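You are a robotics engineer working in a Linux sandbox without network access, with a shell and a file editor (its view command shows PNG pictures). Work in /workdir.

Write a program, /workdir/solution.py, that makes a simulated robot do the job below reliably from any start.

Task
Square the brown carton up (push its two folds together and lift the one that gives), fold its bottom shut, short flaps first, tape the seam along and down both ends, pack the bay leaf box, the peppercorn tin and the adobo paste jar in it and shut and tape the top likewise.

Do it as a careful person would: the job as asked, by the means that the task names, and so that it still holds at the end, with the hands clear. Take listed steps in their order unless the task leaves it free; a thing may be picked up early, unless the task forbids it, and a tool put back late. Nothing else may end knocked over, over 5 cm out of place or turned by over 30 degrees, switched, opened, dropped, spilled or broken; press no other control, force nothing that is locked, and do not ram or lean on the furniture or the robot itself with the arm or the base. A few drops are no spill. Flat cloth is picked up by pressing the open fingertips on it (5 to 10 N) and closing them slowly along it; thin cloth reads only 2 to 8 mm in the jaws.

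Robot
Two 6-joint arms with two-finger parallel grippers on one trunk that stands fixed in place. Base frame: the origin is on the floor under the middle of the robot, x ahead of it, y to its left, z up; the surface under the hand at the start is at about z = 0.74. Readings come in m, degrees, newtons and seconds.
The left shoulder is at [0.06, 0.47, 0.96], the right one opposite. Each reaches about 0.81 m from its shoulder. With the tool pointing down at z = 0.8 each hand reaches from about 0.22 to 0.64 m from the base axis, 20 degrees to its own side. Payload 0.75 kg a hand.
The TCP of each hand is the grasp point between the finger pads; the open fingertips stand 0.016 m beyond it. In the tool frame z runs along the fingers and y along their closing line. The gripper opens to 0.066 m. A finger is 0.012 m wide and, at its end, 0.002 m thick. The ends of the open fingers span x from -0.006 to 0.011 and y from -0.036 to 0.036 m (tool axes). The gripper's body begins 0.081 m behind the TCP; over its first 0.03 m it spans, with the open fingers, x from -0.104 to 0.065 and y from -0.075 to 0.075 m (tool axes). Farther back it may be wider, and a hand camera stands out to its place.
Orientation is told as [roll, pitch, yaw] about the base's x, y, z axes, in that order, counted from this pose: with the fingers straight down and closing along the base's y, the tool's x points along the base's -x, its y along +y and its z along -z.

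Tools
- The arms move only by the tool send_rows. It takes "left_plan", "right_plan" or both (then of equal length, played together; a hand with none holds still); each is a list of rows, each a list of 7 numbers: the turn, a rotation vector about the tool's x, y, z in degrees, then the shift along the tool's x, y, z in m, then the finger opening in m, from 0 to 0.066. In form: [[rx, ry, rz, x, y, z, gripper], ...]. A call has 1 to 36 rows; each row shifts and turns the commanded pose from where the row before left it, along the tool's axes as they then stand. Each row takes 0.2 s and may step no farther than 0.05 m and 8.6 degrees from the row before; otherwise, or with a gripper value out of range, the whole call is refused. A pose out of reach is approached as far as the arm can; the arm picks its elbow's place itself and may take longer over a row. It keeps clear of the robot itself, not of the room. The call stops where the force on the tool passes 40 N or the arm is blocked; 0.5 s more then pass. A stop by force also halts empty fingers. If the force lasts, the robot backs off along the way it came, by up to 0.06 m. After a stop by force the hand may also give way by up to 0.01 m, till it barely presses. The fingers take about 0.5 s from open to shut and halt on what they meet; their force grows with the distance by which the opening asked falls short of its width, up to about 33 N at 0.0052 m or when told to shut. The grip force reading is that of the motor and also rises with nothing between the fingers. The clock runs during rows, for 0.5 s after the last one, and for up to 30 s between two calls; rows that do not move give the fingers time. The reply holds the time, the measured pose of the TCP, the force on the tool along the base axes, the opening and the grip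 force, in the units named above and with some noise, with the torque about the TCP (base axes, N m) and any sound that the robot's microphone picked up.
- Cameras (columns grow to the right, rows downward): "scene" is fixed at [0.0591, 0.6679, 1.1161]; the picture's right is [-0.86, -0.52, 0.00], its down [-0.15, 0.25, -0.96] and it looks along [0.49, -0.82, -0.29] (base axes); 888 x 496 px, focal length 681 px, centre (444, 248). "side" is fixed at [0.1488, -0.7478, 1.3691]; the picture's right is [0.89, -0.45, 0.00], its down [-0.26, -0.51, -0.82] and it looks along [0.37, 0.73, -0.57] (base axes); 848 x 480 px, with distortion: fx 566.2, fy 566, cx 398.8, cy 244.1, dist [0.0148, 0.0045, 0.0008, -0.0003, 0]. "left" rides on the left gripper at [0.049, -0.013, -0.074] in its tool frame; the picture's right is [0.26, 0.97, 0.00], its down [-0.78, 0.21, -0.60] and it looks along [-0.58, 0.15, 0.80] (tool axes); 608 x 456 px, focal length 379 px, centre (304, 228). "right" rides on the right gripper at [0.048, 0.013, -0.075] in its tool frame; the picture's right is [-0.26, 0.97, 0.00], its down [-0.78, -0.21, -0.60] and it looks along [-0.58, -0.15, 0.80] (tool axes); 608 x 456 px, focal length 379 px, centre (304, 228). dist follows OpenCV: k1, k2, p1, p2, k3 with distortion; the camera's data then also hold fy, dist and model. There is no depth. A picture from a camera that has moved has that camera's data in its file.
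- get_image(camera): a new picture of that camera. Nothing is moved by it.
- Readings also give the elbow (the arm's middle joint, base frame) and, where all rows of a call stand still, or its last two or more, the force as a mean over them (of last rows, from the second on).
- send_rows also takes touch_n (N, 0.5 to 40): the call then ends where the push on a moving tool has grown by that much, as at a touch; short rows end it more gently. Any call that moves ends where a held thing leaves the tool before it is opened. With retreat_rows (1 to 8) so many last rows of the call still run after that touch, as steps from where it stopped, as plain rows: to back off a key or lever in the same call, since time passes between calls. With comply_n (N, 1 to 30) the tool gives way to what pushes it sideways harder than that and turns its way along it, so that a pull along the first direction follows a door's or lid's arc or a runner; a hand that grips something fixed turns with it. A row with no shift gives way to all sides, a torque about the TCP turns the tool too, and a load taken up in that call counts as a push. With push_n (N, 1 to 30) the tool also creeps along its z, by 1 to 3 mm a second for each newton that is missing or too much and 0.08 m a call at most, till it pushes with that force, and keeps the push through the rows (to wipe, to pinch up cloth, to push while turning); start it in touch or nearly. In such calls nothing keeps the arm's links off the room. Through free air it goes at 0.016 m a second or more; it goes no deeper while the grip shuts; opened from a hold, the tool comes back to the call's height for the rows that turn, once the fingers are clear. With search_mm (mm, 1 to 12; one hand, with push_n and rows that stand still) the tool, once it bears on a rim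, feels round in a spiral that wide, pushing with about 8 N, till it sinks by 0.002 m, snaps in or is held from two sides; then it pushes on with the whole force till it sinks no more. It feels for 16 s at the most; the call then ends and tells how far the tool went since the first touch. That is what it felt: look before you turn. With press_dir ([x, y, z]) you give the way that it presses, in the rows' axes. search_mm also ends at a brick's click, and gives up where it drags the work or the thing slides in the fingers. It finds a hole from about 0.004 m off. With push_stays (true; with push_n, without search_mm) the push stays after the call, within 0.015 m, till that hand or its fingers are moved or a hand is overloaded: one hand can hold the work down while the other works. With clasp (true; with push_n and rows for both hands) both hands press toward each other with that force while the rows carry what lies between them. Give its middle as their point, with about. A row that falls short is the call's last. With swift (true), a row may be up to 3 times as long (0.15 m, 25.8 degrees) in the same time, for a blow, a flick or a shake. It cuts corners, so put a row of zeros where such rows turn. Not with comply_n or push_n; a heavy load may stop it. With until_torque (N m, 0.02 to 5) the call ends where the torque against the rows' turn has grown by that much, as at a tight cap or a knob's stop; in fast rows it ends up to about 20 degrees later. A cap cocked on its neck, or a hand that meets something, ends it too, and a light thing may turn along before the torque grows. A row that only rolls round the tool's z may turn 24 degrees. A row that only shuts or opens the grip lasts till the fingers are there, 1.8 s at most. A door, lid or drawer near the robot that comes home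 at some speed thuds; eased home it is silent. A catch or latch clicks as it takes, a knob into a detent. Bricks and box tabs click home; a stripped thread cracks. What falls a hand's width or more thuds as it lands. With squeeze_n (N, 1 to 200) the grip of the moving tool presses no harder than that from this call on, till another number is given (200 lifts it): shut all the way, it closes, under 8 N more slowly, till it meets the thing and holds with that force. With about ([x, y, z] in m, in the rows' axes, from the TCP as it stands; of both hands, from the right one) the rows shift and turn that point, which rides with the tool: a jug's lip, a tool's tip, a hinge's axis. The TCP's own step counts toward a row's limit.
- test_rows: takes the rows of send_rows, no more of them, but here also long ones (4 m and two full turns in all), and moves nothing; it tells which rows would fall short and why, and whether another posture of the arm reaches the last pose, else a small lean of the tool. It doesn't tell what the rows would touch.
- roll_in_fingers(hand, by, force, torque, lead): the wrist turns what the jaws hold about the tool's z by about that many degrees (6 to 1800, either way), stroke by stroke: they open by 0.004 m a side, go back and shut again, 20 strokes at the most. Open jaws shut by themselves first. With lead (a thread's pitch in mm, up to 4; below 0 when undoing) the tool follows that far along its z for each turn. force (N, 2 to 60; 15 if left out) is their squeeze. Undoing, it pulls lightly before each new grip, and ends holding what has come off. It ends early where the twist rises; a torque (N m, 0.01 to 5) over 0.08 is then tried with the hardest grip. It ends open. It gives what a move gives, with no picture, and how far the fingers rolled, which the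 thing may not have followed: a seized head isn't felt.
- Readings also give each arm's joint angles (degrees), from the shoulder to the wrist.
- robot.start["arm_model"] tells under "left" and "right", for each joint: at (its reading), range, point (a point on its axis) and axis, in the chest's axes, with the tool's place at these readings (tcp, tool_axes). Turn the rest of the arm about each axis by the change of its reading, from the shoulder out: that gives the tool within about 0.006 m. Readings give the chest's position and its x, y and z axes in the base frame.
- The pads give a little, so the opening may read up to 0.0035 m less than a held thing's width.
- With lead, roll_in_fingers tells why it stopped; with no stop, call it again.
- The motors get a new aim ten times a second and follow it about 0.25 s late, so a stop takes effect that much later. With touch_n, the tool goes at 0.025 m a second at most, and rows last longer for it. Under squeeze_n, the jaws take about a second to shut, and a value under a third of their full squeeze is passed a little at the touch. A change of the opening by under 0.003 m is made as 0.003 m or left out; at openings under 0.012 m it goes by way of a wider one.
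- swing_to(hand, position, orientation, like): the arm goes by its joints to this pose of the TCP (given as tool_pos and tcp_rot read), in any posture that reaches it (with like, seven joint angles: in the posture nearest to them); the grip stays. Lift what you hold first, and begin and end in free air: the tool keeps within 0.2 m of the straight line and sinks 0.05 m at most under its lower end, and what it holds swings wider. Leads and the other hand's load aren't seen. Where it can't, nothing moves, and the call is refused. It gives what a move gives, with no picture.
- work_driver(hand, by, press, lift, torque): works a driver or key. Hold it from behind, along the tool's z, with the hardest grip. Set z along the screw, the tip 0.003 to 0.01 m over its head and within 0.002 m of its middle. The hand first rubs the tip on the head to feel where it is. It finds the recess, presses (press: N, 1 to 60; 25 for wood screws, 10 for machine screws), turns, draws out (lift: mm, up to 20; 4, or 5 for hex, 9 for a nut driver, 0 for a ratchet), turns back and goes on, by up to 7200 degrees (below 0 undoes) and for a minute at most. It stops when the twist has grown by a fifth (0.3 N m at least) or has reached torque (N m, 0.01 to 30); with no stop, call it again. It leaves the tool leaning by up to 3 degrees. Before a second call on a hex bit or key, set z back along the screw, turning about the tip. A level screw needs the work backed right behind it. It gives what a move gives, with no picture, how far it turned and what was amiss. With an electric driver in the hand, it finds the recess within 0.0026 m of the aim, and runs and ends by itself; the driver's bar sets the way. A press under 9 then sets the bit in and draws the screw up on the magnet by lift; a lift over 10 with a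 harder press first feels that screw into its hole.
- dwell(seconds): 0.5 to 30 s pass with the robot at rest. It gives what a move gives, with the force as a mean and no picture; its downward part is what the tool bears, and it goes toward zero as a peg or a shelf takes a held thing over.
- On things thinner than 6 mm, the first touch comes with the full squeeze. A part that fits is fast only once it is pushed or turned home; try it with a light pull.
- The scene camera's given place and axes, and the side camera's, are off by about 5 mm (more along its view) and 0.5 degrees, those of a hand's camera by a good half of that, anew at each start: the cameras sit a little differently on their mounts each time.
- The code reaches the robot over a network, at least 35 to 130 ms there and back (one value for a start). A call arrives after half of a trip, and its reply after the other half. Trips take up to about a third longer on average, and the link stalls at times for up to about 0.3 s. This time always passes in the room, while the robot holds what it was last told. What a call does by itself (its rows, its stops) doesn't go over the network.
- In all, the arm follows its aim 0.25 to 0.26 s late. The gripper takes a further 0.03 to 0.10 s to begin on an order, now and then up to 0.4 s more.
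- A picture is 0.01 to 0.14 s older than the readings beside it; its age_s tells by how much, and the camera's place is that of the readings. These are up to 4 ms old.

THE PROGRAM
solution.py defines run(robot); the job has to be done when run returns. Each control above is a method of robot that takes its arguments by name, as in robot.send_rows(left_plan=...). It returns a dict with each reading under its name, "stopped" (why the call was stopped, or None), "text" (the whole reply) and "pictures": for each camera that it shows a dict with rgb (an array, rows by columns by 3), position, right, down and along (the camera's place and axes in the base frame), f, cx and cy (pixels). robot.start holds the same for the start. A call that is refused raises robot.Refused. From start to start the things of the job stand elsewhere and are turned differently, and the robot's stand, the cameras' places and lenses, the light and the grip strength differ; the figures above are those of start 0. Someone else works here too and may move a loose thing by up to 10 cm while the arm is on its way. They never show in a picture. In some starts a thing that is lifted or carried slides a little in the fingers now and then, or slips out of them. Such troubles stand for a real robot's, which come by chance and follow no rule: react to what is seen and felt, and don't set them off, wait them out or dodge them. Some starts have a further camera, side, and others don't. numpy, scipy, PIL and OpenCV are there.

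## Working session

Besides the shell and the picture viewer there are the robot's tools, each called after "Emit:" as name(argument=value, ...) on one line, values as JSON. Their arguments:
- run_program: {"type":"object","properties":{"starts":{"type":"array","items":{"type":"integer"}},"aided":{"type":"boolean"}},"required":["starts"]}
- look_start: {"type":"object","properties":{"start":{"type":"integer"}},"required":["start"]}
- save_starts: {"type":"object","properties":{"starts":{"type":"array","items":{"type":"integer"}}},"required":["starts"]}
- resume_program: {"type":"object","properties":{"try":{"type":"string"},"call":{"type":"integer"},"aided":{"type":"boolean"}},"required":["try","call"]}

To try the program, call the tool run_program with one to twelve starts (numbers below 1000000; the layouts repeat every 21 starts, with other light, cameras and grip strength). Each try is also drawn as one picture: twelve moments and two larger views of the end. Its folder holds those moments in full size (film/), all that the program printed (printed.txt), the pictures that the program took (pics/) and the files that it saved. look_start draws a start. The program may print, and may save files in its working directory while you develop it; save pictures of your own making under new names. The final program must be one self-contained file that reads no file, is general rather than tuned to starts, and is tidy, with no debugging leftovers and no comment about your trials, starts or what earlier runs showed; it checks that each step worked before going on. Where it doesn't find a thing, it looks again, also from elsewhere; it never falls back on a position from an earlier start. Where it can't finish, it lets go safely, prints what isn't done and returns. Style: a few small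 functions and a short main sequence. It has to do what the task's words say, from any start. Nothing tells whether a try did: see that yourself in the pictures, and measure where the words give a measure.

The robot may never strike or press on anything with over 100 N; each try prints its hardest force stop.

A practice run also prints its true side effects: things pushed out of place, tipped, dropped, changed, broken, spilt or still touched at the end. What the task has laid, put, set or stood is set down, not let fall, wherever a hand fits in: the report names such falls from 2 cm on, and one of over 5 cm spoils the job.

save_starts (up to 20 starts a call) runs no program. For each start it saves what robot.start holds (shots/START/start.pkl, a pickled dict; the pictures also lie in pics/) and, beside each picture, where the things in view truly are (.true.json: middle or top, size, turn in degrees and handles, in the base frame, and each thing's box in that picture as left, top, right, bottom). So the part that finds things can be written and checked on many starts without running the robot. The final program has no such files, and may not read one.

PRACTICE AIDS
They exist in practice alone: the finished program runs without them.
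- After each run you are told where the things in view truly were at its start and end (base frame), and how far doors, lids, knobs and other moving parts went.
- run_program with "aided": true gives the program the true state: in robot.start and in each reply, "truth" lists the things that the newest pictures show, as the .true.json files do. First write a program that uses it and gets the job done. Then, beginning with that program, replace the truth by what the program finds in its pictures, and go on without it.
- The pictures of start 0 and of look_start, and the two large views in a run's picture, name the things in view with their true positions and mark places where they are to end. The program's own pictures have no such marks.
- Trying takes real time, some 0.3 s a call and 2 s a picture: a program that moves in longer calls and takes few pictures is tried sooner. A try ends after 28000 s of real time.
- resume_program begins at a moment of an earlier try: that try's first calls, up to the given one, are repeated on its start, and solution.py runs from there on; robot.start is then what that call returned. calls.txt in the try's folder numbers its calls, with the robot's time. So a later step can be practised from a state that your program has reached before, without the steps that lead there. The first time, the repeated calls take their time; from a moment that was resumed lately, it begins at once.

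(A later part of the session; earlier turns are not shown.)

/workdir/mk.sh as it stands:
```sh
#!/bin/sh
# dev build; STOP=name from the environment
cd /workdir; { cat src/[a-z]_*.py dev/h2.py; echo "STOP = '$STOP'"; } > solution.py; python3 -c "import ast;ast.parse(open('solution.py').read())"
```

```bash
cd /workdir && cat dev/h2.py dev/res.py dev/t3.py dev/t2.py; ./mk.sh && (timeout 500 ./dry | cut -c1-330 | tail -30)
```

```text
import os, pickle, time, traceback, io
np.set_printoptions(precision=3, suppress=True, linewidth=170)
DRY = False
FITS = []
LOG = open('log.txt', 'w')
def say(*a, **k): print(*a, **k, file=LOG, flush=True)
class Spy:
    def __init__(s, robot, first=0):
        s.robot = robot; s.start = robot.start; s.Refused = robot.Refused; s.n = first; s.log = []; s.truth = {}; s.rig = None; s.rep = robot.start; s.note('start', {}, robot.start)
    def note(s, name, kw, rep):
        for t in rep.get('truth', []):
            n = t['name'].replace('brown carton ', ''); old = s.truth.get(n)
            if old and 'centre' in t and n in ('bay leaf box', 'peppercorn tin', 'adobo paste jar', 'pink tray', 'leaflet', 'red tape gun', 'brown carton'):
                far = all(np.linalg.norm(V(*r[h + '_tool_pos']) - c) > (0.13 if 'tin' in n or 'jar' in n or 'bay' in n else 0.22) for r in (rep, s.rep) if 'left_tool_pos' in r for h in ('left', 'right') for c in (V(*t['centre']), V(*old['centre'])))
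                if (far or n in ('pink tray', 'leaflet')) and np.linalg.norm(V(*t['centre']) - old['centre']) > 0.006: say('    MOVED', n, old['centre'], t['centre'], old['yaw'], t['yaw'], t['tilt'], 'calls', old['call'], s.n)
            s.truth[n] = dict(t, call=s.n)
        if 'left_tool_pos' in rep: s.rep = rep
        arms = {a.side: pickle.loads(pickle.dumps(a.__dict__)) for a in (s.rig.left, s.rig.right)} if s.rig else None
        s.log.append(dict(call=s.n, name=name, kw={k: v for k, v in kw.items() if 'plan' not in k}, arms=arms,
                          rep={k: ({c: {a: b for a, b in p.items() if a != 'rgb'} for c, p in v.items()} if k == 'pictures' else v) for k, v in rep.items()}))
        if name not in ('start', 'get_image'):
            for line in rep['text'].split('\n'):
                if line.strip() and not line.startswith(('t:', 'left_', 'right_', 'chest', 'left joints', 'right joints', 'truth', 'stops so far')): say('    call', s.n, line[:230])
    def __getattr__(s, name):
        def call(**kw):
            rep = getattr(s.robot, name)(**kw); s.n += 1; s.note(name, kw, rep); return rep
        return call
NAMES = {'tray': 'pink tray', 'tape gun': 'red tape gun', 'flat carton': 'brown carton'}
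def told(kind, site, text):
    T = SPY.truth; out = ['      saw', kind.name, site.place[:2], '%.1f' % site.yaw]
    if kind is BOX and 'left wall' in T and 'right wall' in T:
        a, b = V(*T['left wall']['centre']), V(*T['right wall']['centre']); t = dict(centre=(a + b) / 2, yaw=bearing(b - a), call=min(T['left wall']['call'], T['right wall']['call']))
        text += ' w %.1f' % T['left wall']['now'] + ' | ' + ' | '.join(FITS); FITS.clear()
    else: t = T.get(NAMES.get(kind.name, kind.name))
    if t:
        c = V(*t['centre']) + (heading(t['yaw']) * 0.075 if kind is FLAT else 0)
        out += ['err', ((site.place - c)[:2] * 1000).round().astype(int), '%.1f' % ((site.yaw - t['yaw'] + 90) % 180 - 90) if kind.period else '', 'old' if t['call'] < SPY.n - 4 else '']
    say(*out, text)
def peek(arm): SPY.rig.look(arm)
def show(tag='', thing=None):
    T = SPY.truth; g = lambda n: T.get(n, {}).get('now'); c = T.get('brown carton', {}); r = SPY.rig
    f = lambda v: '/'.join('-' if x is None else f'{x:.0f}' for x in v)
    out = [f"[{SPY.n}] {tag} t={SPY.rep['t']:.0f}"] + [f"{a.side[0]}:e{f((a.at[0] - a.goal[0]) * 1000)} F{f(a.force)} o{a.opening * 1000:.0f}" + (f' J{f(np.degrees(a.reading - a.target))}' if np.abs(a.reading - a.target).max() > 0.1 else '') for a in (r.left, r.right)]
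    if T: out += ['w', g('left wall'), 'b', f([g(n + ' bottom flap') for n in ('left', 'right', 'front', 'back')]), 't', f([g(n + ' top flap') for n in ('left', 'right', 'front', 'back')]), f(V(*c.get('centre', (0, 0, 0))) * 1000), f([c.get('yaw'), c.get('tilt')])]
    t = T.get('red tape gun' if thing == 1 else thing.name) if thing else None
    if t:
        arm = min(r.arms, key=lambda a: np.linalg.norm(a.at[0] - t['centre'])); p, R = arm.at
        out += ['|', f(V(*t['centre']) * 1000), f([t['yaw'], t['tilt']]), 'in hand', f(R.T @ (V(*t['centre']) - p) * 1000), 'old' if t['call'] != SPY.n else '']
    say(*out)
NAMES_OF_STEPS = 'survey plan square upend b_tape1 b_spin b_tape2 back stand pack1 pack2 pack3 t_tape1 t_spin t_tape2 gun'.split()
real_run, real_insist, RealRig = run, Job.insist, Rig
def insist(job, step):
    SPY.job = job; real_insist(job, step); name = NAMES_OF_STEPS.pop(0); say('CHECKPOINT', name, SPY.n, 't=%.0f' % SPY.rep['t'])
    if name == STOP: raise SystemError('stop')
Job.insist = insist
def Rig(robot):
    SPY.rig = RealRig(robot); return SPY.rig
def run(robot):
    global SPY
    SPY = Spy(robot)
    try: real_run(SPY)
    except Exception: say('FAILED', *[l for l in traceback.format_exc().split('\n') if 'File' in l or 'Error' in l or 'Trouble' in l][-6:], sep='\n')
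    finally: pickle.dump(SPY.log, open('log.pkl', 'wb'))
def restore(robot, run_dir, call):
    global SPY
    SPY = Spy(robot, call); L = pickle.load(open(f'/workdir/runs/{run_dir}/log.pkl', 'rb')); e = [e for e in L if e['call'] == call][-1]
    SPY.start = e['rep']; rig = Rig(SPY)
    for a in rig.arms: a.__dict__.update(pickle.loads(pickle.dumps(e['arms'][a.side]))); a.read(e['rep'])
    return rig
def film(rig, n, cam='side', name='red tape gun', pause=0):
    for i in range(n):
        r = rig.robot.get_image(camera=cam); t = [t for t in r.get('truth', []) if t['name'] == name]
        say('   film', r.get('t'), t and (t[0]['centre'], t[0]['yaw'], t[0]['tilt']))
        if pause: time.sleep(pause)
def leaning(rim, u, z, lean, push=NONE):
    return with_tip(rim.at(u, 0, z), turn(rim.u, -lean) @ frame(-rim.v, -Z * cosd(2) + rim.u * sind(2)) @ HELD.T, 0, push, ROLLER)
def where(rig):
    for spot in (V(0.45, -0.5, TABLE), V(0.3, -0.6, TABLE)):
        view_from(rig, rig.right, V(0.35, -0.45, 1.3), spot); t = SPY.truth['red tape gun']; say('   GUN', t['centre'], t['yaw'], t['tilt'], t['call'], SPY.n)
def run(robot):
    rig = restore(robot, '074_start411', 307); rim = Site(V(0.411, -0.192, TABLE), -95.9).moved(z=MIDDLE['inverted'] + RIM).moved(v=0.003)
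    p = leaning(rim, 0.2, 0.04, LEAN); say('hand', p[0], rolling(rim, 0.2, 0.04)[0])
    try:
        rig.go(None, p); film(rig, 1)
        rig.go(None, leaning(rim, 0.145, -0.034, LEAN), 0.02)
    except Trouble as e: say('TROUBLE', e)
    film(rig, 1); rig.wait(3); film(rig, 1); where(rig)
LEAN = 18
def state(name):
    t = SPY.truth[NAMES.get(name, name)]; say('   STATE', name, t['centre'], t['yaw'], t['tilt'], 'call', t['call'], SPY.n)
def lose(job, arm, kind):
    rig = job.rig
    rig.one(arm, [(*arm.pose[:2], OPEN, NONE)] * 4); arm.load = (0, NONE); rig.one(arm, [(*arm.pose[:2], 0, NONE)] * 4); state(kind.name)
    try: job.withdraw()
    except Trouble as e: say('TROUBLE', e)
    state(kind.name)
def goods_test(job, kind, mode):
    rig, room = job.rig, job.room
    cost, grasp = fetching_grasp(room, kind, room.site(kind)); arm = getattr(rig, grasp.side)
    further, spot, way = halfway(room, kind, grasp); say('   TEST', kind.name, mode, grasp, cost, further)
    if spot is None or cost > 100: return
    park(rig, rig.left if arm is rig.right else rig.right)
    item = room.note(kind, look_for(rig, arm, kind, room.site(kind)))
    job.in_hand = arm, kind, lambda: put_down(rig, arm, kind, item, grasp)
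    pick(rig, arm, kind, item, grasp)
    pose = grasping(kind, spot, way, 0)
    if mode == 'weak':
        put_down(rig, arm, kind, room.note(kind, spot), way); park(rig, arm); arm = rig.right
        item = room.note(kind, look_for(rig, arm, kind, spot)); grasp = packing_grasp(room, kind, item)[1]
        old = rig.robot.robot.send_rows
        SPY.weak = True
        job.in_hand = arm, kind, lambda: put_down(rig, arm, kind, item, grasp)
        try: pick(rig, arm, kind, item, grasp)
        except Trouble as e: say('TROUBLE', e)
        SPY.weak = False; job.withdraw(); return state(kind.name)
    send(rig, arm, raised(pose, 0.11))
    if mode != 'straight':
        axis = pose[1][:, 1] if mode == 'end' else heading(way.azimuth)
        for angle in (60, -60, 50, -50):
            R = turn(axis, angle) @ pose[1]; p = pose[0] + Z * 0.08
            if R[2, 2] < -0.3 and room.strain(arm.side, (p, R, 0), (kind,)) < 20: rig.one(arm, arm.line((p, R))); break
    lose(job, arm, kind)
def gun_test(job, mode):
    rig = job.rig; arm = rig.right; park(rig, rig.left); job.fetch_gun(); say('   TEST gun', mode)
    if mode == 0: rig.go(None, raised(arm.pose, -0.04))
    if mode == 2: rig.go(None, (arm.pose[0], turn(job.room.site(GUN).u, 20) @ arm.pose[1]))
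    if mode == 3: rig.go(None, (arm.pose[0], turn(job.room.site(GUN).u, -25) @ arm.pose[1]))
    lose(job, arm, GUN); job.return_gun(); state(GUN.name)
def steps_of(job):
    n = int(os.getcwd().split('start')[-1]); job.is_packed = lambda kind: False
    def once(f, *a):
        def g():
            try: f(*a)
            except Trouble as e:
                say('TROUBLE', e, '@', [f.name for f in traceback.extract_tb(e.__traceback__)][1:])
                try: job.withdraw()
                except Trouble as e: say('TROUBLE', e)
        return g
    return [('survey', job.survey), ('note', lambda: job.room.note(FLAT, job.carton.site.moved(u=0.075))),
            ('gun', once(gun_test, job, n % 4)), ('bay', once(goods_test, job, BAY, ('end', 'side', 'weak')[n % 3])),
            ('round', once(goods_test, job, (TIN, JAR)[n % 2], ('straight', 'straight', 'end')[n % 3]))]
def checkpoint(name, job): say('CHECKPOINT', name, SPY.n, SPY.rep['t'])
_one = Rig.one
def one(rig, arm, path, **o):
    if SPY.__dict__.get('weak') and o.get('squeeze_n'): o['squeeze_n'] = 1
    return _one(rig, arm, path, **o)
Rig.one = one
# 0 t 1090 calls 507 b_spin:steer:200 l j5 11; pack1:pick:89 l peppercorn tin 6
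# 2 t 1091 calls 507 
# 4 t 1141 calls 507 pack1:pick:89 l peppercorn tin 5; t_tape1:fold_long_flaps:119 l platform 8; t_tape1:fold_long_flaps:127 l platform 8
# 6 t 1068 calls 499 
# 8 t 1078 calls 500 pack1:pick:89 r adobo paste jar -3; pack1:pick:90 r adobo paste jar 3; pack1:pick:95 r adobo paste jar 3; pack2:put_in:130 r span 0.583
# 10 t 1117 calls 508 
# 12 t 1126 calls 513 pack3:put_in:122 r span 0.589; pack3:put_in:124 r span 0.586; pack3:put_in:130 r span 0.593; pack3:_ip:40 r span 0.590
# 14 t 1110 calls 512 square:square:114 l peppercorn tin 5; square:square:122 l peppercorn tin 6; pack1:pick:89 r peppercorn tin 5
# 16 t 1122 calls 514 t_tape1:fold_long_flaps:119 l platform 7; t_tape1:fold_long_flaps:127 l platform 7; t_spin:steer:200 l platform 5; t_spin:steer:202 l platform 5; t_spin:steer:203 l platform 9; t_spin:steer:206 l platform 9; t_spin:steer:200 l platform -2; t_spin:steer:202 l platform -2; t_spin:steer:203 l platform -2; t_sp
# 18 t 1140 calls 519 
# 20 t 1070 calls 481 
# 1 t 1129 calls 501 b_spin:steer:200 l j5 11
# 3 t 1121 calls 501 
# 5 t 1141 calls 518 
# 7 t 1155 calls 516 square:swivel:33 r platform 9; square:swivel:35 r platform 9; square:swivel:36 r platform 10
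# 9 t 1137 calls 519 t_tape1:fold_long_flaps:119 l platform 12; t_tape1:fold_long_flaps:127 l platform 12; t_spin:steer:200 l platform 5; t_spin:steer:202 l platform 5; t_spin:steer:203 l platform 8; t_spin:steer:206 l platform 8
# 11 t 1123 calls 501 
# 13 t 1127 calls 519 
# 15 t 1117 calls 501 t_spin:steer:200 l platform 11
# 17 t 1072 calls 494 square:square:114 l bay leaf box -8; square:square:122 l tray 5 bay leaf box -0; stand:tumble:178 l bay leaf box 5
# 19 t 1128 calls 489 
```

```bash
cd /workdir && cat src/e_carton.py src/h_plan.py
```

```text
# ---------------------------------------------------------------- moving and squaring the carton

def slide(rig, flat, place):
    """Presses both fingertips on the middle of the flat carton and slides it over the table."""
    arm, down, way = rig.right, -8 * Z, place - flat.place
    start = with_tip(flat.at(0.075, 0, 0.0125), pointing(flat.yaw + 180, 0), OPEN)
    rig.travel(None, raised(start, 0.07))
    rig.go(None, raised(start, 0.015))
    rig.settle(arm)
    rig.move(right=arm.line(start, (None, None, None, down), step=0.005))
    rig.go(None, (start[0] + way, None, None, down + 2 * unit(way)), 0.008)
    rig.go(None, (arm.goal[0] + arm.miss() * V(1, 1, 0),), 0.008)
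    show('slid')
    above = (*arm.at, OPEN, NONE)
    rig.move(right=arm.line(above, raised(above, 0.06), step=0.015))


def swivelled(flat, degrees):
    """The flat carton's site after a turn about the middle of where it bears on the table."""
    return flat.moved(u=0.06, yaw=degrees).moved(u=-0.06)


def swivelling(flat, degrees, share, gap=0):
    """The fingertips on an edge of the flat carton's right end, when it has made a share of a turn."""
    edge, lean = (-0.135 - gap, -20) if degrees > 0 else (0.132 + gap, 0)
    return with_tip(swivelled(flat, degrees * share).at(0.215, edge, 0.004), turn(flat.u, lean) @ pointing(flat.yaw + 180, 0))


def swivel(rig, flat, degrees):
    """Turns the flat carton by pushing on that edge."""
    start = swivelling(flat, degrees, 0, 0.015)
    rig.travel(None, raised(start, 0.08))
    rig.go(None, raised(start, 0.015))
    rig.settle(rig.right)
    rig.go(None, start, 0.005)
    rig.move(right=rig.right.line(*[swivelling(flat, degrees, share) for share in np.linspace(0, 1, 6)],
                                  swivelling(flat, degrees, 1, 0.01), step=0.006))
    show('swivelled %.0f' % degrees)
    rig.go(None, raised(rig.right.pose, 0.08), 0.02)


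LEFT_EDGE, RIGHT_EDGE = V(-0.002, 0, 0.016), V(0.0025, -OPEN / 2, 0.016)


def at_left_fold(flat, gap=0, height=-0.001, tilt=24, push=NONE):
    """The shut fingers, tilted so that with one corner on the table the other is as high as the crease."""
    axes = frame(flat.u * sind(tilt) - Z * cosd(tilt), -flat.u)
    return with_tip(flat.at(-0.12 - gap, 0, height), axes, 0, push, V(0.007, 0, 0.016))


def at_right_fold(flat, angle, push=NONE, gap=0, lift=0):
    """The outer finger on the right fold, when the walls have risen by an angle."""
    tilt, depth = np.interp(angle, (30, 75), (25, 16)), np.interp(angle, (12, 45), (-0.0035, 0.004))
    fold = flat.at(0.112 + WIDE * cosd(angle) + gap, 0, 0.005 + WIDE * sind(angle) + lift)
    axes = frame(-flat.u * sind(tilt) - Z * cosd(tilt), -flat.v)
    return with_tip(fold, axes, OPEN, push, RIGHT_EDGE - Z * depth)


def squeezing(flat, angle, lift=0, tilt=24, force=21):
    """Both hands pushing the two folds together along the line between them."""
    force = np.interp(angle, (12, 22, 45, 90), (force, 12, 6, 4))
    push = force * unit(flat.axes @ V(LONG + WIDE * cosd(angle), 0, WIDE * sind(angle)))
    down = -Z * np.interp(angle, (15, 30), (5, 1))
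    return (at_left_fold(flat, tilt=np.interp(angle, (30, 75), (tilt, 38)), push=flat.u * (push @ flat.u) + down),
            at_right_fold(flat, angle, -push, lift=np.interp(angle, (15, 60), (lift, -0.003))))


def meet_right_fold(rig, flat, height):
    """Brings the right fingertip against its fold at just a height; returns the lift that it takes to get there."""
    lift = height - TABLE - 0.0082
    for _ in range(5):
        rig.go(None, at_right_fold(flat, 0, gap=0.02, lift=lift), 0.005)
        rig.go(None, at_right_fold(flat, 0, lift=lift), 0.005)
        wrong = rig.right.point(RIGHT_EDGE)[2] - height
        say('    meet %.1f' % (wrong * 1000))
        if abs(wrong) < 0.0007:
            break
        lift -= 0.8 * wrong
    return lift


def spring_open(rig, flat):
    """Pushes the folds together at their creases and lifts the right one till it gives; returns how the fingers are set."""
    span = lambda: np.linalg.norm(rig.right.point(RIGHT_EDGE) - rig.left.point(LEFT_EDGE))
    rig.go(None, at_right_fold(flat, 0, -4 * Z, gap=0.023, lift=-0.009), 0.004)
    table = np.clip(rig.right.point(RIGHT_EDGE)[2] - 0.00085, TABLE - 0.004, TABLE + 0.004)
    for height, tilt, force in ((0.0093, 24, 21), (0.0085, 21, 24), (0.0102, 24, 26), (0.009, 27, 26)):
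        lift = meet_right_fold(rig, flat, table + height)
        rig.go(*squeezing(flat, 0, lift, tilt, force))
        before = span()
        rig.move(*zip(*[squeezing(flat, angle, lift, tilt, force) for angle in range(2, 17, 2)]))
        show('probe table %.1f span %.1f shrink %.1f' % ((table - TABLE) * 1000, before * 1000, (before - span()) * 1000))
        if 0.0018 < before - span() < 0.009:
            return lift, tilt
        rig.move(*zip(*[squeezing(flat, angle, lift, tilt, force * angle / 16) for angle in range(14, -1, -2)]))
    raise Trouble('the folds did not give')


def square(rig, flat, first):
    """Raises the walls of the lying carton from an angle to well past square, from which they spring back."""
    left, right = rig.left, rig.right
    rig.travel(at_left_fold(flat, 0.01, 0.09), at_right_fold(flat, first, gap=0.015, lift=0.09))
    rig.go(at_left_fold(flat, 0.008, 0.012), at_right_fold(flat, first, gap=0.015, lift=0.01), 0.02)
    rig.settle(left, right)
    rig.go(at_left_fold(flat, 0.008, push=-5 * Z), at_right_fold(flat, first, gap=0.015), 0.004)
    flat, setting = flat.moved(u=-0.008), ()
    if first < 6:
        first, setting = 16, spring_open(rig, flat)
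    else:
        rig.go(None, at_right_fold(flat, first), 0.005)
        rig.go(*squeezing(flat, first))
    for angles in (range(2, 31, 2), range(33, 85, 3)):
        if angles[-1] > first:
            rig.move(*zip(*[squeezing(flat, angle, *setting) for angle in angles if angle > first]))
            show('arc')
            if max(np.linalg.norm(arm.miss()) for arm in rig.arms) > 0.022:
                raise Trouble('the walls did not rise with the fingers')
    pressing = lambda angle: at_right_fold(flat, angle, lift=-0.004, push=(
        -Z * np.interp(angle, (85, 95, 105, 120), (10, 7, 4, 2.5)) - flat.u * np.interp(angle, (85, 105), (2, 0))))
    rig.go(None, pressing(84))
    show('press')
    rig.move(left=left.line(*[at_left_fold(flat, gap, height, 38) for gap, height in ((0.01, 0.006), (0.04, 0.09), (0.15, 0.17))]))
    rig.move(right=[pressing(angle) for angle in np.linspace(87, 138, 18)])
    rig.wait(6)
    show('over')
    rig.move(right=[at_right_fold(flat, angle, lift=0.002) for angle in np.linspace(135, 90, 16)])
    rig.move(right=right.line(at_right_fold(flat, 90, gap=0.004, lift=0.01),
                              at_right_fold(flat, 90, gap=0.02, lift=0.07), step=0.012))
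    show('free')


def clasping(site, height, angle, offset, roll, gap=0, force=0):
    """Both hands on the end walls of a carton that is turned by an angle about its length."""
    axes = site.axes @ turn(X, angle)
    middle = site.at(0, 0, height) + axes @ offset
    left = frame(site.u * cosd(9) - Z * sind(9), -site.v)
    right = axes @ turn(X, roll) @ frame(-X * cosd(10) - Z * sind(10), -Z)
    return (with_tip(middle - site.u * (END + gap), left, 0, site.u * force, V(0.002, 0, 0.0165)),
            with_tip(middle + site.u * (END + gap), right, 0.054, -site.u * force, V(0.004, 0, 0.0165)))


# How the carton lies before and after, its turn about its length, where it is clasped, the right hand's roll.
Tumble = namedtuple('Tumble', 'before after angle offset roll')
UPEND = Tumble('lying', 'inverted', -90, V(0, -0.02, 0.04), -24)
LAY_BACK = Tumble('inverted', 'lying', 90, V(0, 0.04, 0.018), -114)
STAND_UP = Tumble('lying', 'upright', 90, V(0, 0.032, 0.035), -114)


def tumbling(site, how, done, gap=0, force=0):
    """The clasp before or after a tumble."""
    return clasping(site, MIDDLE[how.after if done else how.before], how.angle * done, how.offset, how.roll, gap, force)


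def check_clasp(rig):
    span = np.linalg.norm(rig.right.point(TIP) - rig.left.point(TIP))
    show('clasp %.0f' % (span * 1000))
    if span < 2 * END - 0.012:
        raise Trouble('the carton has slipped from between the hands')


def tumble(rig, start, end, how):
    """Clasps the carton by its end walls, lifts it, gives it its turn and sets it down."""
    rig.travel(*above(tumbling(start, how, False, 0.06), 0.1), (EASY_WRIST, V(0, 0, 1.5, 1.5, 1.5, 0)))
    rig.go(*tumbling(start, how, False, 0.02))
    rig.settle(*rig.arms)
    rig.go(*tumbling(start, how, False), 0.007)
    rig.go(*tumbling(start, how, False, 0, 10))
    top = 0.17 if how.angle else MIDDLE[how.before] + 0.025
    lifting = [(start, height, 0) for height in np.linspace(MIDDLE[how.before], top, 10)[1:]]
    turning = [(start.toward(end, t), top, how.angle * t) for t in np.linspace(0, 1, 19)[1:]]
    for stages in (lifting[:3], lifting[3:], turning):
        check_clasp(rig)
        rig.move(*zip(*[clasping(*stage, how.offset, how.roll, 0, 10) for stage in stages]))
    check_clasp(rig)
    rig.go(*tumbling(end, how, True, 0, 10), 0.007)
    show('down')
    rig.go(*tumbling(end, how, True))
    rig.go(*tumbling(end, how, True, 0.02), 0.007)
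    rig.go(*above(tumbling(end, how, True, 0.07), 0.125))
    show('free')


def steering(rim, wall, gap=0, force=0):
    """Two fingertips on opposite walls, the left one on the wall that faces so many degrees from the carton's yaw."""
    line, veer = heading(rim.yaw + wall), 0.3 * (rim.yaw + wall - 95)
    reach = gap + (SIDE_WALL if wall % 180 else END)
    return [with_tip(rim.at(0, 0, -0.018) + line * side * reach, axes, 0, -line * side * force)
            for side, axes in ((1, pointing(veer - 75, 74)), (-1, pointing(veer + 100, 62) @ turn(Z, 16)))]


def led_to(carton, site):
    """The rim to steer for if the carton is to end at a site; when full, it trails the fingers."""
    return carton.but(site=Site(site.place + V(-0.01, 0.004, 0), site.yaw - 5) if carton.lie == 'upright' else site).rim


def steer(rig, start, end):
    """Holds the carton between two fingertips and turns it on the table, by a quarter turn at most."""
    wall = 90 * round((95 - (start.yaw + end.yaw) / 2) / 90)
    rig.travel(*above(steering(start, wall, 0.03), 0.13))
    rig.go(*steering(start, wall, 0.015), 0.02)
    rig.settle(*rig.arms)
    rig.go(*steering(start, wall), 0.006)
    rig.go(*steering(start, wall, 0, 8))
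    show('clasp')
    count = 2 + int(max(abs(end.yaw - start.yaw) / 3.5, np.linalg.norm(end.place - start.place) / 0.007))
    rig.move(*zip(*[steering(start.toward(end, t), wall, 0, 8) for t in np.linspace(0, 1, count)]))
    show('turned')
    rig.go(*steering(end, wall))
    rig.go(*steering(end, wall, 0.02), 0.007)
    rig.go(*above(steering(end, wall, 0.035), 0.14))


# ---------------------------------------------------------------- choosing where to work

HAND_POINTS = np.vstack([block(*[np.linspace(low, high, 2 + int((high - low) / 0.035)) for low, high in part]) for part in (
    ((-0.017, 0.027), (-0.075, 0.075), (-0.1, -0.076)), ((0.027, 0.068), (-0.035, 0.035), (-0.095, -0.073)),
    ((-0.04, 0.035), (-0.035, 0.035), (-0.23, -0.1)), ((-0.12, -0.063), (-0.045, 0.045), (-0.142, -0.1)))])
PLATFORM = V(0.19, 0.83)                         # the front and the top of what the arms stand on
FLAT_RIM = flat_outline()[0][::3] * V(1, 1, 0)


def rim_points(kind):
    """Points round the foot of a thing."""
    *half, radius, _ = kind.hull
    steps = block(np.linspace(-1, 1, 9), (-1, 1), [0]), block((-1, 1), np.linspace(-1, 1, 9), [0])
    return np.array([step * V(*half, 0) + radius * unit(step) for step in np.vstack(steps)])


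def distance_beyond(*excess):
    """The distance from a body, given how far points lie beyond its faces; below zero within it."""
    return np.linalg.norm(np.maximum(excess, 0), axis=0) + np.minimum(np.max(excess, axis=0), 0)


def over(value, limit, scale):
    return (max(0.0, value - limit) / scale) ** 2


class Room:
    """Where the things stand, and between which distances from the robot there is known to be bare table."""

    def __init__(self, front, back):
        self.front, self.back, self.things = front, back, {}

    def note(self, kind, site):
        self.things[kind.name] = (kind, site)
        return site

    def site(self, kind):
        return self.things[kind.name][1]

    def gap(self, points, without=()):
        """The least distance from points to a thing; below zero within one."""
        least = 1.0
        for kind, site in self.things.values():
            if not any(kind is other for other in without):
                *half, radius, top = kind.hull
                local = (points - site.place) @ site.axes
                side = distance_beyond(*(np.abs(local[:, :2]) - half).T) - radius
                least = min(least, distance_beyond(side, local[:, 2] - top).min())
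        return least

    def crowding(self, points, without=()):
        """A cost that grows as a thing's foot comes near other things or the back of the table."""
        return over(-self.gap(points, without), -0.022, 0.008) + over(points[:, 0].max(), self.back - 0.005, 0.008)

    def strain(self, side, pose, without=(), margin=0.018):
        """A cost that grows as a hand nears the end of its reach, a straight wrist, the robot's own frame or a thing."""
        p, R, grip = pose[:3]
        wrist = p - R[:, 2] * HAND
        span, q = np.linalg.norm(wrist - SHOULDER[side]), posture(side, p, R)
        hand = p + np.vstack([HAND_POINTS, *finger_points(grip)]) @ R.T
        joints = 30 if q is None else over(0.3, q[4], 0.05) + over(q[1], JOINT_MAX[1] - 0.06, 0.02)
        return (joints + over(span, 0.568, 0.008) + over(0.2, span, 0.02)
                + over(0.02, distance_beyond(*(hand[:, ::2] - PLATFORM).T).min(), 0.006)
                + over(-self.gap(hand, without), -margin, 0.008))

    def strains(self, pairs, without=()):
        return [self.strain(side, pose, without) for pair in pairs for side, pose in zip(SHOULDER, pair)]


def best_site(costs, liked, seeds, leeway=V(0.05, 0.05, 10), present=None):
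    """The site with the least sum of costs, and otherwise nearest to one that is liked; the present one if that will do."""
    site = lambda x: Site(liked.place + V(x[0], x[1], 0), liked.yaw + x[2])
    score = lambda x: -sum(costs(site(x))) - np.sum((x / leeway) ** 2)
    x = max((climb(score, V(*seed), V(0.03, 0.03, 8)) for seed in seeds), key=score)
    say('    site', site(x).place[:2].round(3), '%.0f' % site(x).yaw, 'cost %.1f' % -score(x), {i: round(float(c), 1) for i, c in enumerate(costs(site(x))) if c > 0.5}, present and 'present %.1f' % -score(V(*(present.place - liked.place)[:2], present.yaw - liked.yaw)) or '')
    if present and score(V(*(present.place - liked.place)[:2], present.yaw - liked.yaw)) > score(x) - 1.5:
        return present
    return site(x)


SEEDS = [(0, 0, 0), (-0.06, -0.03, 0), (0.03, -0.02, -15), (0, -0.05, 20)]
HOME = Site(V(0.41, -0.18, TABLE), -98)


def squaring_site(room, start, without=()):
    """Where both hands get at the flat carton's folds and can clasp it once it is open; it is slid there, then swivelled."""
    def costs(flat):
        pairs = [(at_left_fold(flat, 0.008), at_right_fold(flat, 0, gap=0.015)),
                 (at_left_fold(flat, 0.018, 0.002, 38), at_right_fold(flat, 138)),
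                 tumbling(flat.moved(u=-0.008), UPEND, False, 0.02)]
        slid = swivelled(flat, start.yaw - flat.yaw)
        return [*room.strains(pairs, without), over(0.36, flat.place[0], 0.01), 1.5 * (abs(flat.yaw - start.yaw) > 0.1),
                *[room.crowding(site.points(FLAT_RIM), without) for site in (start.toward(slid, 0.6), slid, flat)]]
    seeds = [(0, -0.03, start.yaw + 95), (-0.03, -0.07, start.yaw + 95), *SEEDS]
    return best_site(costs, Site(V(0.4, -0.11, TABLE), -95), seeds, V(0.05, 0.05, 20), start)


def swivelling_site(room, start, goal):
    """Where on its way to a goal the flat carton can be swivelled."""
    degrees = goal.yaw - start.yaw

    def costs(flat):
        pose = swivelling(flat, degrees, 0, 0.015)
        return [room.strain('right', pose),
                *[room.crowding(swivelled(flat, degrees * share).points(FLAT_RIM)) for share in (0, 0.5, 1)]]
    return best_site(costs, swivelled(goal, -degrees), SEEDS[:1], V(0.02, 0.02, 0.01))


def folding_poses(rim):
    return [(left_on_short(rim, 80), right_on_short(rim, -rim.u, -18)), (left_on_near(rim, -30), wedging(rim, -0.12, OPEN)),
            (left_on_near(rim, 72), wedging(rim, 0, OPEN)), (bracing(rim, 0.025), right_on_far(rim, -10))]


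def taping_poses(rim):
    return [(holding(rim), rolling(rim, u, 0.07)) for u in (0.2, -0.02)]


def closing_site(room, carton, without, present=None):
    """Where the upper flaps can be shut and taped."""
    def costs(box):
        rim = carton.but(site=box).rim
        pairs = taping_poses(rim) + ([] if carton.flaps == SHUT else folding_poses(rim))
        return [*room.strains(pairs, without), room.crowding(box.points(rim_points(BOX)), without)]
    return best_site(costs, HOME, SEEDS, V(0.06, 0.06, 10), present)


def landing_site(room, how, liked, free):
    """Where near a liked site a tumble can end, with some free space between the carton and other things."""
    def costs(box):
        foot = box.points(rim_points(BOX))
        return [*room.strains([tumbling(box, how, True, gap) for gap in (0, 0.035)], [GUN]), room.crowding(foot, [GUN]),
                over(-room.gap(foot, [GUN]), -free, 0.015)]
    return best_site(costs, liked, SEEDS[:1], V(0.04, 0.05, 8))


def lying_site(room):
    def costs(box):
        pairs = [tumbling(box, LAY_BACK, True, 0.02), tumbling(box, STAND_UP, False, 0.02)]
        return [*room.strains(pairs, [GUN]), room.crowding(box.points(block((-END, 0, END), (-0.055, 0.127), [0])), [GUN])]
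    return best_site(costs, HOME, SEEDS)


def turning_site(room, carton):
    """Where the carton can be turned end for end."""
    def costs(box):
        pairs = [steering(rim, wall, 0.015) for stop, came in ((Site(box.place, -130), 180), (Site(box.place, -220), 270))
                 for rim, wall in ((led_to(carton, stop), came), (carton.but(site=stop).rim, came + 90))]
        circle = box.points(drum(0, 0, math.hypot(END, SIDE_WALL) - 0.01, [0]))
        return [*room.strains(pairs, [GUN, BOX]), room.crowding(circle, [GUN, BOX])]
    return best_site(costs, HOME, SEEDS[:2], V(0.06, 0.06, 90), carton.site)


def shifting(room, carton, goal):
    """The tumble without a turn that takes the carton to a goal, clasped as near to its middle as the arms allow."""
    def cost(how):
        pairs = [tumbling(site, how, False, gap) for site in (carton.site, goal) for gap in (0, 0.02)]
        return sum(room.strains(pairs, [GUN, BOX])) + (how.offset[1] / 0.02) ** 2
    return min((Tumble(carton.lie, carton.lie, 0, V(0, v, 0.034), -14) for v in np.linspace(-0.04, 0.04, 9)), key=cost)


def parking_site(room, home, flat, boxes):
    """Where near its home the gun is out of the way of the flat carton and the right hand."""
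    poses = [at_right_fold(flat, 0, gap=0.015)] + [tumbling(box, how, done, 0.03)[1] for box, how, done in boxes]

    def costs(gun):
        alone = Room(room.front, room.back)
        alone.note(GUN, gun)
        return [*[alone.strain('right', pose, margin=0.022) for pose in poses], over(home.place[1] - gun.place[1], 0.19, 0.005),
                over(-alone.gap(flat.points(FLAT_RIM)), -0.03, 0.008), alone.strain('right', raised(pivoting(gun, 44), 0.07), [GUN])]
    return best_site(costs, home, [(0, 0, 0), (0, -0.18, 0)], V(0.02, 0.1, 5))
```

```bash
cd /workdir && cat src/f_flaps.py; grep -n "TROUBLE\|thud" runs/074_start41[1248]/log.txt runs/074_start420/log.txt | cut -c1-200 | head -50
```

```text
# ---------------------------------------------------------------- folding the flaps

def on_flap(rim, inward, angle, radius, along=0):
    """A point on the outer face of the flap that folds toward inward, and the way a push folds it."""
    is_short = abs(inward @ rim.u) > 0.5
    hinge = rim.at(0, along, -0.0037) - inward * 0.111 if is_short else rim.at(along, 0) - inward * 0.076
    normal = inward * cosd(angle) - Z * sind(angle)
    return hinge + (inward * sind(angle) + Z * cosd(angle)) * radius - normal * 0.002, normal


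def crease_force(angle):
    """The push near its edge that a new long flap takes; a short one takes two thirds of it."""
    return np.interp(angle, (0, 15, 25, 36, 52), (0, 8, 8, 6.5, 5))


def pad_on(point, inward, across, push=NONE, lean=0, gap=0.03):
    """Fingers down, with the end of the outer pad on a flap."""
    axes = frame(-inward * sind(lean) - Z * cosd(lean), across)
    return with_tip(point + (inward * cosd(lean) - Z * sind(lean)) * gap / 2, axes, gap, push)


def left_on_short(rim, angle, share=1):
    point, normal = on_flap(rim, rim.u, angle, np.interp(angle, (20, 80), (0.058, 0.05)))
    return with_tip(point, pointing(rim.yaw, 66), 0, normal * 0.62 * crease_force(angle) * share)


def right_on_short(rim, inward, angle, share=1):
    point, normal = on_flap(rim, inward, angle, np.interp(angle, (30, 90), (0.062, 0.05)), 0.01)
    return pad_on(point, inward, -rim.v, normal * 0.62 * crease_force(angle) * share)


def fold_short_flaps(rig, rim):
    """Folds both at once, so that the light carton stays put, then bends each past level."""
    left, right = rig.left, rig.right
    both = lambda angle: (left_on_short(rim, angle), right_on_short(rim, -rim.u, angle))
    rig.travel(*[raised(pose, 0.06) for pose in both(-18)])
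    rig.go(*both(-18))
    rig.settle(left, right)
    show('ready')
    for angles in (np.arange(-12, 31, 3), np.arange(33, 81, 3)):
        rig.move(*zip(*[both(angle) for angle in angles]))
        show('short')
    rig.move(left=left.line(raised(left_on_short(rim.moved(u=-0.1), 0), 0.05),
                            after=[left_on_short(rim, angle, 0) for angle in range(72, 0, -8)]))
    show('left off')
    for inward, first in ((-rim.u, 81), (rim.u, 24)):
        if first < 80:
            start = right_on_short(rim, inward, first, 0)
            rig.move(right=right.line(raised(start, 0.04), start, step=0.02))
        rig.move(right=[right_on_short(rim, inward, angle, np.interp(angle, (40, 80), (0, 1.2)))
                        for angle in range(first, 116, 4)])
        rig.wait(6)
        show('deep')
        back = [right_on_short(rim, inward, angle, 0) for angle in range(105, 40, -8)]
        rig.move(right=right.line(raised(back[-1], 0.06), after=back))
        show('back')


def wedging(rim, depth, grip, down=0, back=0):
    axes = frame(-Z * cosd(7) - rim.v * sind(7), -rim.v)
    return with_tip(rim.at(0, 0.028, -depth), axes, grip, -Z * down - rim.v * back)


def left_on_near(rim, angle, strength=0):
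    point, normal = on_flap(rim, rim.v, angle, np.interp(angle, (20, 65), (0.061, 0.052)), -0.008)
    axes = pointing(rim.yaw + 56, np.interp(angle, (0, 40, 70), (68, 62, 58)))
    return with_tip(point, axes, 0, normal * crease_force(angle) * strength)


def fold_near_flap(rig, rim):
    """The right hand's fingers, wedged between the short flaps, hold them down till the near flap traps them."""
    left, right = rig.left, rig.right
    rig.travel(raised(left_on_near(rim, -30), 0.1), wedging(rim, -0.12, 0.048))
    rig.move(left=left.line(left_on_near(rim, -20)),
             right=right.line(wedging(rim, -0.035, 0.048), wedging(rim, -0.012, 0.048)))
    rig.settle(left, right)
    grip = OPEN
    rig.go(None, wedging(rim, -0.012, grip))
    show('open')
    for depth in np.arange(-0.008, 0.029, 0.004):
        if right.opening < grip - 0.007:
            grip = right.opening + 0.004
        rig.go(None, wedging(rim, depth, grip, np.interp(depth, (-0.008, -0.004, 0.004, 0.012, 0.028), (4, 8, 11, 10, 5))))
        show('wedge')
    rig.go(left_on_near(rim, 0), None, 0.007)
    rig.follow(lambda angle, strength: (left_on_near(rim, angle, strength),
                                        wedging(rim, depth, grip, 5, 0.9 * strength * crease_force(angle) * cosd(angle))),
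               (7, 14, 21, 28, 36, 45, 54, 63, 72), 1.25)
    rig.wait(2)
    rig.move([left_on_near(rim, angle) for angle in range(65, -11, -6)], [wedging(rim, depth, grip, 5)])
    rig.move(left.line(raised(left_on_near(rim, -30), 0.08), step=0.012),
             right.line(wedging(rim, 0.022, 0.03), wedging(rim, -0.11, 0.03), step=0.012))
    show('out')


def bracing(rim, gap=0, force=0):
    return with_tip(rim.at(-0.012, -0.0775 - gap, -0.012), pointing(rim.yaw + 56, 68), 0, rim.v * force)


def right_on_far(rim, angle, strength=0, gap=0.03):
    point, normal = on_flap(rim, -rim.v, angle, np.interp(angle, (50, 90), (0.064, 0.052)), -0.005)
    push = normal * strength * crease_force(angle) - Z * np.interp(angle, (0, 15, 45, 80, 90), (0, 4, 1, 1, 3.5))
    return pad_on(point, -rim.v, -rim.u, push, np.interp(angle, (50, 80), (0, -12)), gap)


def holding(rim, angle=90, down=8):
    """The left hand's near finger on the near flap; when that is level, its far finger is on the far flap."""
    point, normal = on_flap(rim, rim.v, angle, np.interp(angle, (40, 90), (0.062, 0.047)), -0.068)
    axes = pointing(rim.yaw + 20, 48)
    push = normal * np.interp(angle, (30, 90), (0, 6)) - Z * down
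    return with_tip(point, axes, OPEN, push, V(0.007, -OPEN / 2, 0.016))


def fold_long_flaps(rig, rim, first):
    """Folds the far flap on from an angle against the bracing left hand, which then shuts the near one and holds both."""
    left, right = rig.left, rig.right
    before = right_on_far(rim, first - 10)[:3]
    rig.travel(raised(bracing(rim, 0.04), 0.13), raised(right_on_far(rim, 10), 0.06))
    rig.move(left=left.line(bracing(rim, 0.03), bracing(rim, 0.02)), right=right.line(raised(before, 0.04), before))
    rig.settle(left, right)
    rig.go(bracing(rim), right_on_far(rim, first), 0.007)
    rig.follow(lambda angle, strength: (bracing(rim, 0, strength * crease_force(angle) * cosd(angle)),
                                        right_on_far(rim, angle, strength)),
               [angle for angle in (7, 14, 22, 30, 40, 50, 60, 70, 80) if angle > first], 1)
    rig.move(left.line(bracing(rim), step=0.007), right.line(right_on_far(rim, 90, 0.9), right_on_far(rim, 90, 0.9, 0), step=0.005))
    away = bracing(rim, 0.03)
    rig.move(left=left.line(away, (away[0] + V(0, 0.12, 0.12),)))
    ready = holding(rim, 25, 0)
    rig.travel((ready[0] + V(0, 0.06, 0.08), ready[1], OPEN), None)
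    rig.move(left=left.line(raised(ready, 0.03), ready))
    rig.settle(left)
    show('left ready')
    rig.move(left=[holding(rim, angle, 0) for angle in range(27, 91, 3)])
    rig.go(holding(rim), None)
    show('held')
    rig.move(right=right.line(raised(right.pose, 0), raised(right.pose, 0.1), step=0.012))
    show('out')


runs/074_start411/log.txt:139:    call 308 heard: thud
runs/074_start411/log.txt:141:TROUBLE stopped in row 5 (right hand): the held thing left the tool; the commanded pose is now the measured one @ ['tape_end', 'tape_half', 'go', 'move']
runs/074_start411/log.txt:142:    call 309 heard: thud, thud
runs/074_start411/log.txt:164:TROUBLE the tape gun was not found @ ['withdraw', 'find_fallen', 'search']
runs/074_start411/log.txt:175:TROUBLE the tape gun was not found @ ['tape_end', 'fetch_gun', 'look_for', 'search']
runs/074_start411/log.txt:186:TROUBLE the tape gun was not found @ ['tape_end', 'fetch_gun', 'look_for', 'search']
runs/074_start411/log.txt:197:TROUBLE the tape gun was not found @ ['tape_end', 'fetch_gun', 'look_for', 'search']
runs/074_start412/log.txt:192:TROUBLE the bay leaf box has moved @ ['<lambda>', 'pack', 'pack_one', 'pick', 'hover_over']
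runs/074_start412/log.txt:260:TROUBLE the adobo paste jar has moved @ ['<lambda>', 'pack', 'pack_one', 'pick', 'hover_over']
runs/074_start412/log.txt:348:TROUBLE the tape does not stick @ ['tape_end', 'tape_half']
runs/074_start414/log.txt:305:    call 640 heard: rip, thud
runs/074_start414/log.txt:307:TROUBLE stopped in row 1 (right hand): the force on the tool passed its limit at 42 N (the readings are from after the stop); the commanded pose is now the measured one @
runs/074_start414/log.txt:342:TROUBLE the right hand cannot reach [ 0.619 -0.656  0.891] @ ['tape_end', 'fetch_gun', 'take_gun', 'move', 'steps', 'solve']
runs/074_start414/log.txt:343:TROUBLE the right hand cannot reach [ 0.629 -0.658  0.971] @ ['withdraw', '<lambda>', 'lay_gun', 'lay_gun_down', 'travel', 'swing', 'solve']
runs/074_start414/log.txt:344:    call 714 heard: thud
runs/074_start414/log.txt:366:TROUBLE the tape gun was not found @ ['tape_end', 'fetch_gun', 'look_for', 'search']
runs/074_start414/log.txt:396:TROUBLE the tape gun was not found @ ['tape_end', 'fetch_gun', 'look_for', 'search']
runs/074_start418/log.txt:95:    call 193 heard: thud, thud, thud
runs/074_start418/log.txt:97:TROUBLE stopped in row 5 (right hand): the held thing left the tool; the commanded pose is now the measured one @ ['tape_end', 'tape_half', 'go', 'move']
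runs/074_start418/log.txt:117:TROUBLE the tape gun was not found @ ['withdraw', 'find_fallen', 'search']
runs/074_start418/log.txt:137:TROUBLE the tape gun was not found @ ['tape_end', 'fetch_gun', 'look_for', 'search']
runs/074_start418/log.txt:165:TROUBLE the tape gun was not found @ ['tape_end', 'fetch_gun', 'look_for', 'search']
runs/074_start418/log.txt:185:TROUBLE the tape gun was not found @ ['tape_end', 'fetch_gun', 'look_for', 'search']
runs/074_start420/log.txt:102:TROUBLE stopped in row 11 (right hand): the held thing left the tool; the commanded pose is now the measured one @ ['tape_end', 'fetch_gun', 'take_gun', 'move']
runs/074_start420/log.txt:128:TROUBLE stopped in row 3 (right hand): the force on the tool passed its limit at 40 N (the readings are from after the stop); the commanded pose is now the measured one @
runs/074_start420/log.txt:130:TROUBLE stopped in row 4 (right hand): the force on the tool passed its limit at 40 N (the readings are from after the stop); the commanded pose is now the measured one @
runs/074_start420/log.txt:132:TROUBLE stopped in row 4 (right hand): the force on the tool passed its limit at 40 N (the readings are from after the stop); the commanded pose is now the measured one @
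runs/074_start420/log.txt:133:TROUBLE the right hand cannot reach [ 0.578 -0.694  0.971] @ ['withdraw', '<lambda>', 'lay_gun', 'lay_gun_down', 'travel', 'swing', 'solve']
runs/074_start420/log.txt:134:    call 277 heard: thud, thud, thud
```

```bash
cd /workdir && grep -H "TROUBLE" runs/0[67]*/log.txt | grep -i "left the tool\|not in the fingers\|slid\|slipped\|stick" | sed 's/the commanded pose is now the measured one//; s/runs.//; s/.log.txt:TROUBLE//' | cut -c1-190 | tail -50; ls runs | cut -d_ -f1 | uniq -c | tail -14
```

```text
067_start42 stopped in row 5 (right hand): the force on the tool passed its limit at 40 N (the readings are from after the stop);  @ ['square_up', 'place_flat', 'slide', 'move']
067_start43 stopped in row 1 (right hand): the force on the tool passed its limit at 40 N (the readings are from after the stop);  @ ['square_up', 'place_flat', 'slide', 'move']
067_start48 stopped in row 7 (right hand): the force on the tool passed its limit at 40 N (the readings are from after the stop);  @ ['square_up', 'place_flat', 'slide', 'move']
067_start50 stopped in row 6 (right hand): the force on the tool passed its limit at 40 N (the readings are from after the stop);  @ ['square_up', 'place_flat', 'slide', 'move']
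067_start56 stopped in row 3 (right hand): the force on the tool passed its limit at 44 N (the readings are from after the stop);  @ ['square_up', 'place_flat', 'slide', 'move']
067_start56 stopped in row 4 (right hand): the force on the tool passed its limit at 40 N (the readings are from after the stop);  @ ['square_up', 'place_flat', 'slide', 'move']
067_start58 stopped in row 2 (right hand): the force on the tool passed its limit at 40 N (the readings are from after the stop);  @ ['square_up', 'place_flat', 'slide', 'move']
067_start58 stopped in row 6 (right hand): the force on the tool passed its limit at 40 N (the readings are from after the stop);  @ ['square_up', 'place_flat', 'slide', 'move']
067_start58 stopped in row 2 (right hand): the force on the tool passed its limit at 40 N (the readings are from after the stop);  @ ['square_up', 'place_flat', 'slide', 'move']
067_start59 stopped in row 4 (right hand): the force on the tool passed its limit at 40 N (the readings are from after the stop);  @ ['square_up', 'place_flat', 'slide', 'move']
067_start59 stopped in row 6 (right hand): the force on the tool passed its limit at 40 N (the readings are from after the stop);  @ ['square_up', 'place_flat', 'slide', 'move']
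067_start59 stopped in row 6 (right hand): the force on the tool passed its limit at 40 N (the readings are from after the stop);  @ ['square_up', 'place_flat', 'slide', 'move']
067_start59 stopped in row 6 (right hand): the force on the tool passed its limit at 40 N (the readings are from after the stop);  @ ['square_up', 'place_flat', 'slide', 'move']
069_start332 stopped in row 3 (right hand): the held thing left the tool;  @ ['make_room', 'lay_gun', 'lay_gun_down', 'go', 'move']
070_start341 the bay leaf box is not in the fingers @ ['<lambda>', 'pack', 'pack_one', 'pick', 'check_held']
070_start341 the bay leaf box is not in the fingers @ ['<lambda>', 'pack', 'pack_one', 'pick', 'check_held']
070_start352 the bay leaf box is not in the fingers @ ['<lambda>', 'pack', 'pack_one', 'pick', 'check_held']
070_start352 the peppercorn tin is not in the fingers @ ['<lambda>', 'pack', 'pack_one', 'pick', 'check_held']
070_start353 the adobo paste jar is not in the fingers @ ['<lambda>', 'pack', 'pack_one', 'pick', 'check_held']
070_start353 the adobo paste jar is not in the fingers @ ['<lambda>', 'pack', 'pack_one', 'pick', 'check_held']
070_start360 stopped in row 5 (left hand): the held thing left the tool;  @ ['<lambda>', 'pack', 'pack_one', 'pick', 'one', 'move']
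072_start381 the bay leaf box is not in the fingers @ ['<lambda>', 'pack', 'pack_one', 'pick', 'check_held']
072_start381 stopped in row 5 (left hand): the held thing left the tool;  @ ['<lambda>', 'pack', 'pack_one', 'put_down', 'one', 'move']
072_start385 stopped in row 12 (right hand): the held thing left the tool;  @ ['<lambda>', 'pack', 'pack_one', 'pick', 'one', 'move']
072_start386 stopped in row 5 (right hand): the held thing left the tool;  @ ['make_room', 'fetch_gun', 'take_gun', 'move']
072_start390 stopped in row 7 (right hand): the held thing left the tool;  @ ['<lambda>', 'tape_end', 'fetch_gun', 'take_gun', 'move']
072_start390 stopped in row 8 (right hand): the held thing left the tool;  @ ['<lambda>', 'pack', 'pack_one', 'put_in', 'travel', 'move']
072_start390 the bay leaf box is not in the fingers @ ['<lambda>', 'pack', 'pack_one', 'pick', 'check_held']
072_start390 the bay leaf box is not in the fingers @ ['withdraw', '<lambda>', 'put_down', 'check_held']
072_start397 the bay leaf box is not in the fingers @ ['<lambda>', 'pack', 'pack_one', 'pick', 'check_held']
072_start397 stopped in row 3 (right hand): the held thing left the tool;  @ ['tape_end', 'fetch_gun', 'take_gun', 'go', 'move']
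073_start402 stopped in row 10 (left hand): the held thing left the tool;  @ ['goods_test', 'pick', 'one', 'one', 'move']
074_start411 stopped in row 5 (right hand): the held thing left the tool;  @ ['tape_end', 'tape_half', 'go', 'move']
074_start412 the tape does not stick @ ['tape_end', 'tape_half']
074_start417 stopped in row 14 (right hand): the held thing left the tool;  @ ['<lambda>', 'pack', 'pack_one', 'pick', 'one', 'move']
074_start418 stopped in row 5 (right hand): the held thing left the tool;  @ ['tape_end', 'tape_half', 'go', 'move']
074_start420 stopped in row 11 (right hand): the held thing left the tool;  @ ['tape_end', 'fetch_gun', 'take_gun', 'move']
075_start411 stopped in row 5 (right hand): the held thing left the tool; 
      1 063
      1 064
      1 065
     12 066
     12 067
     12 068
     12 069
     12 070
      2 071
     12 072
     12 073
     12 074
      1 075
      1 076
```

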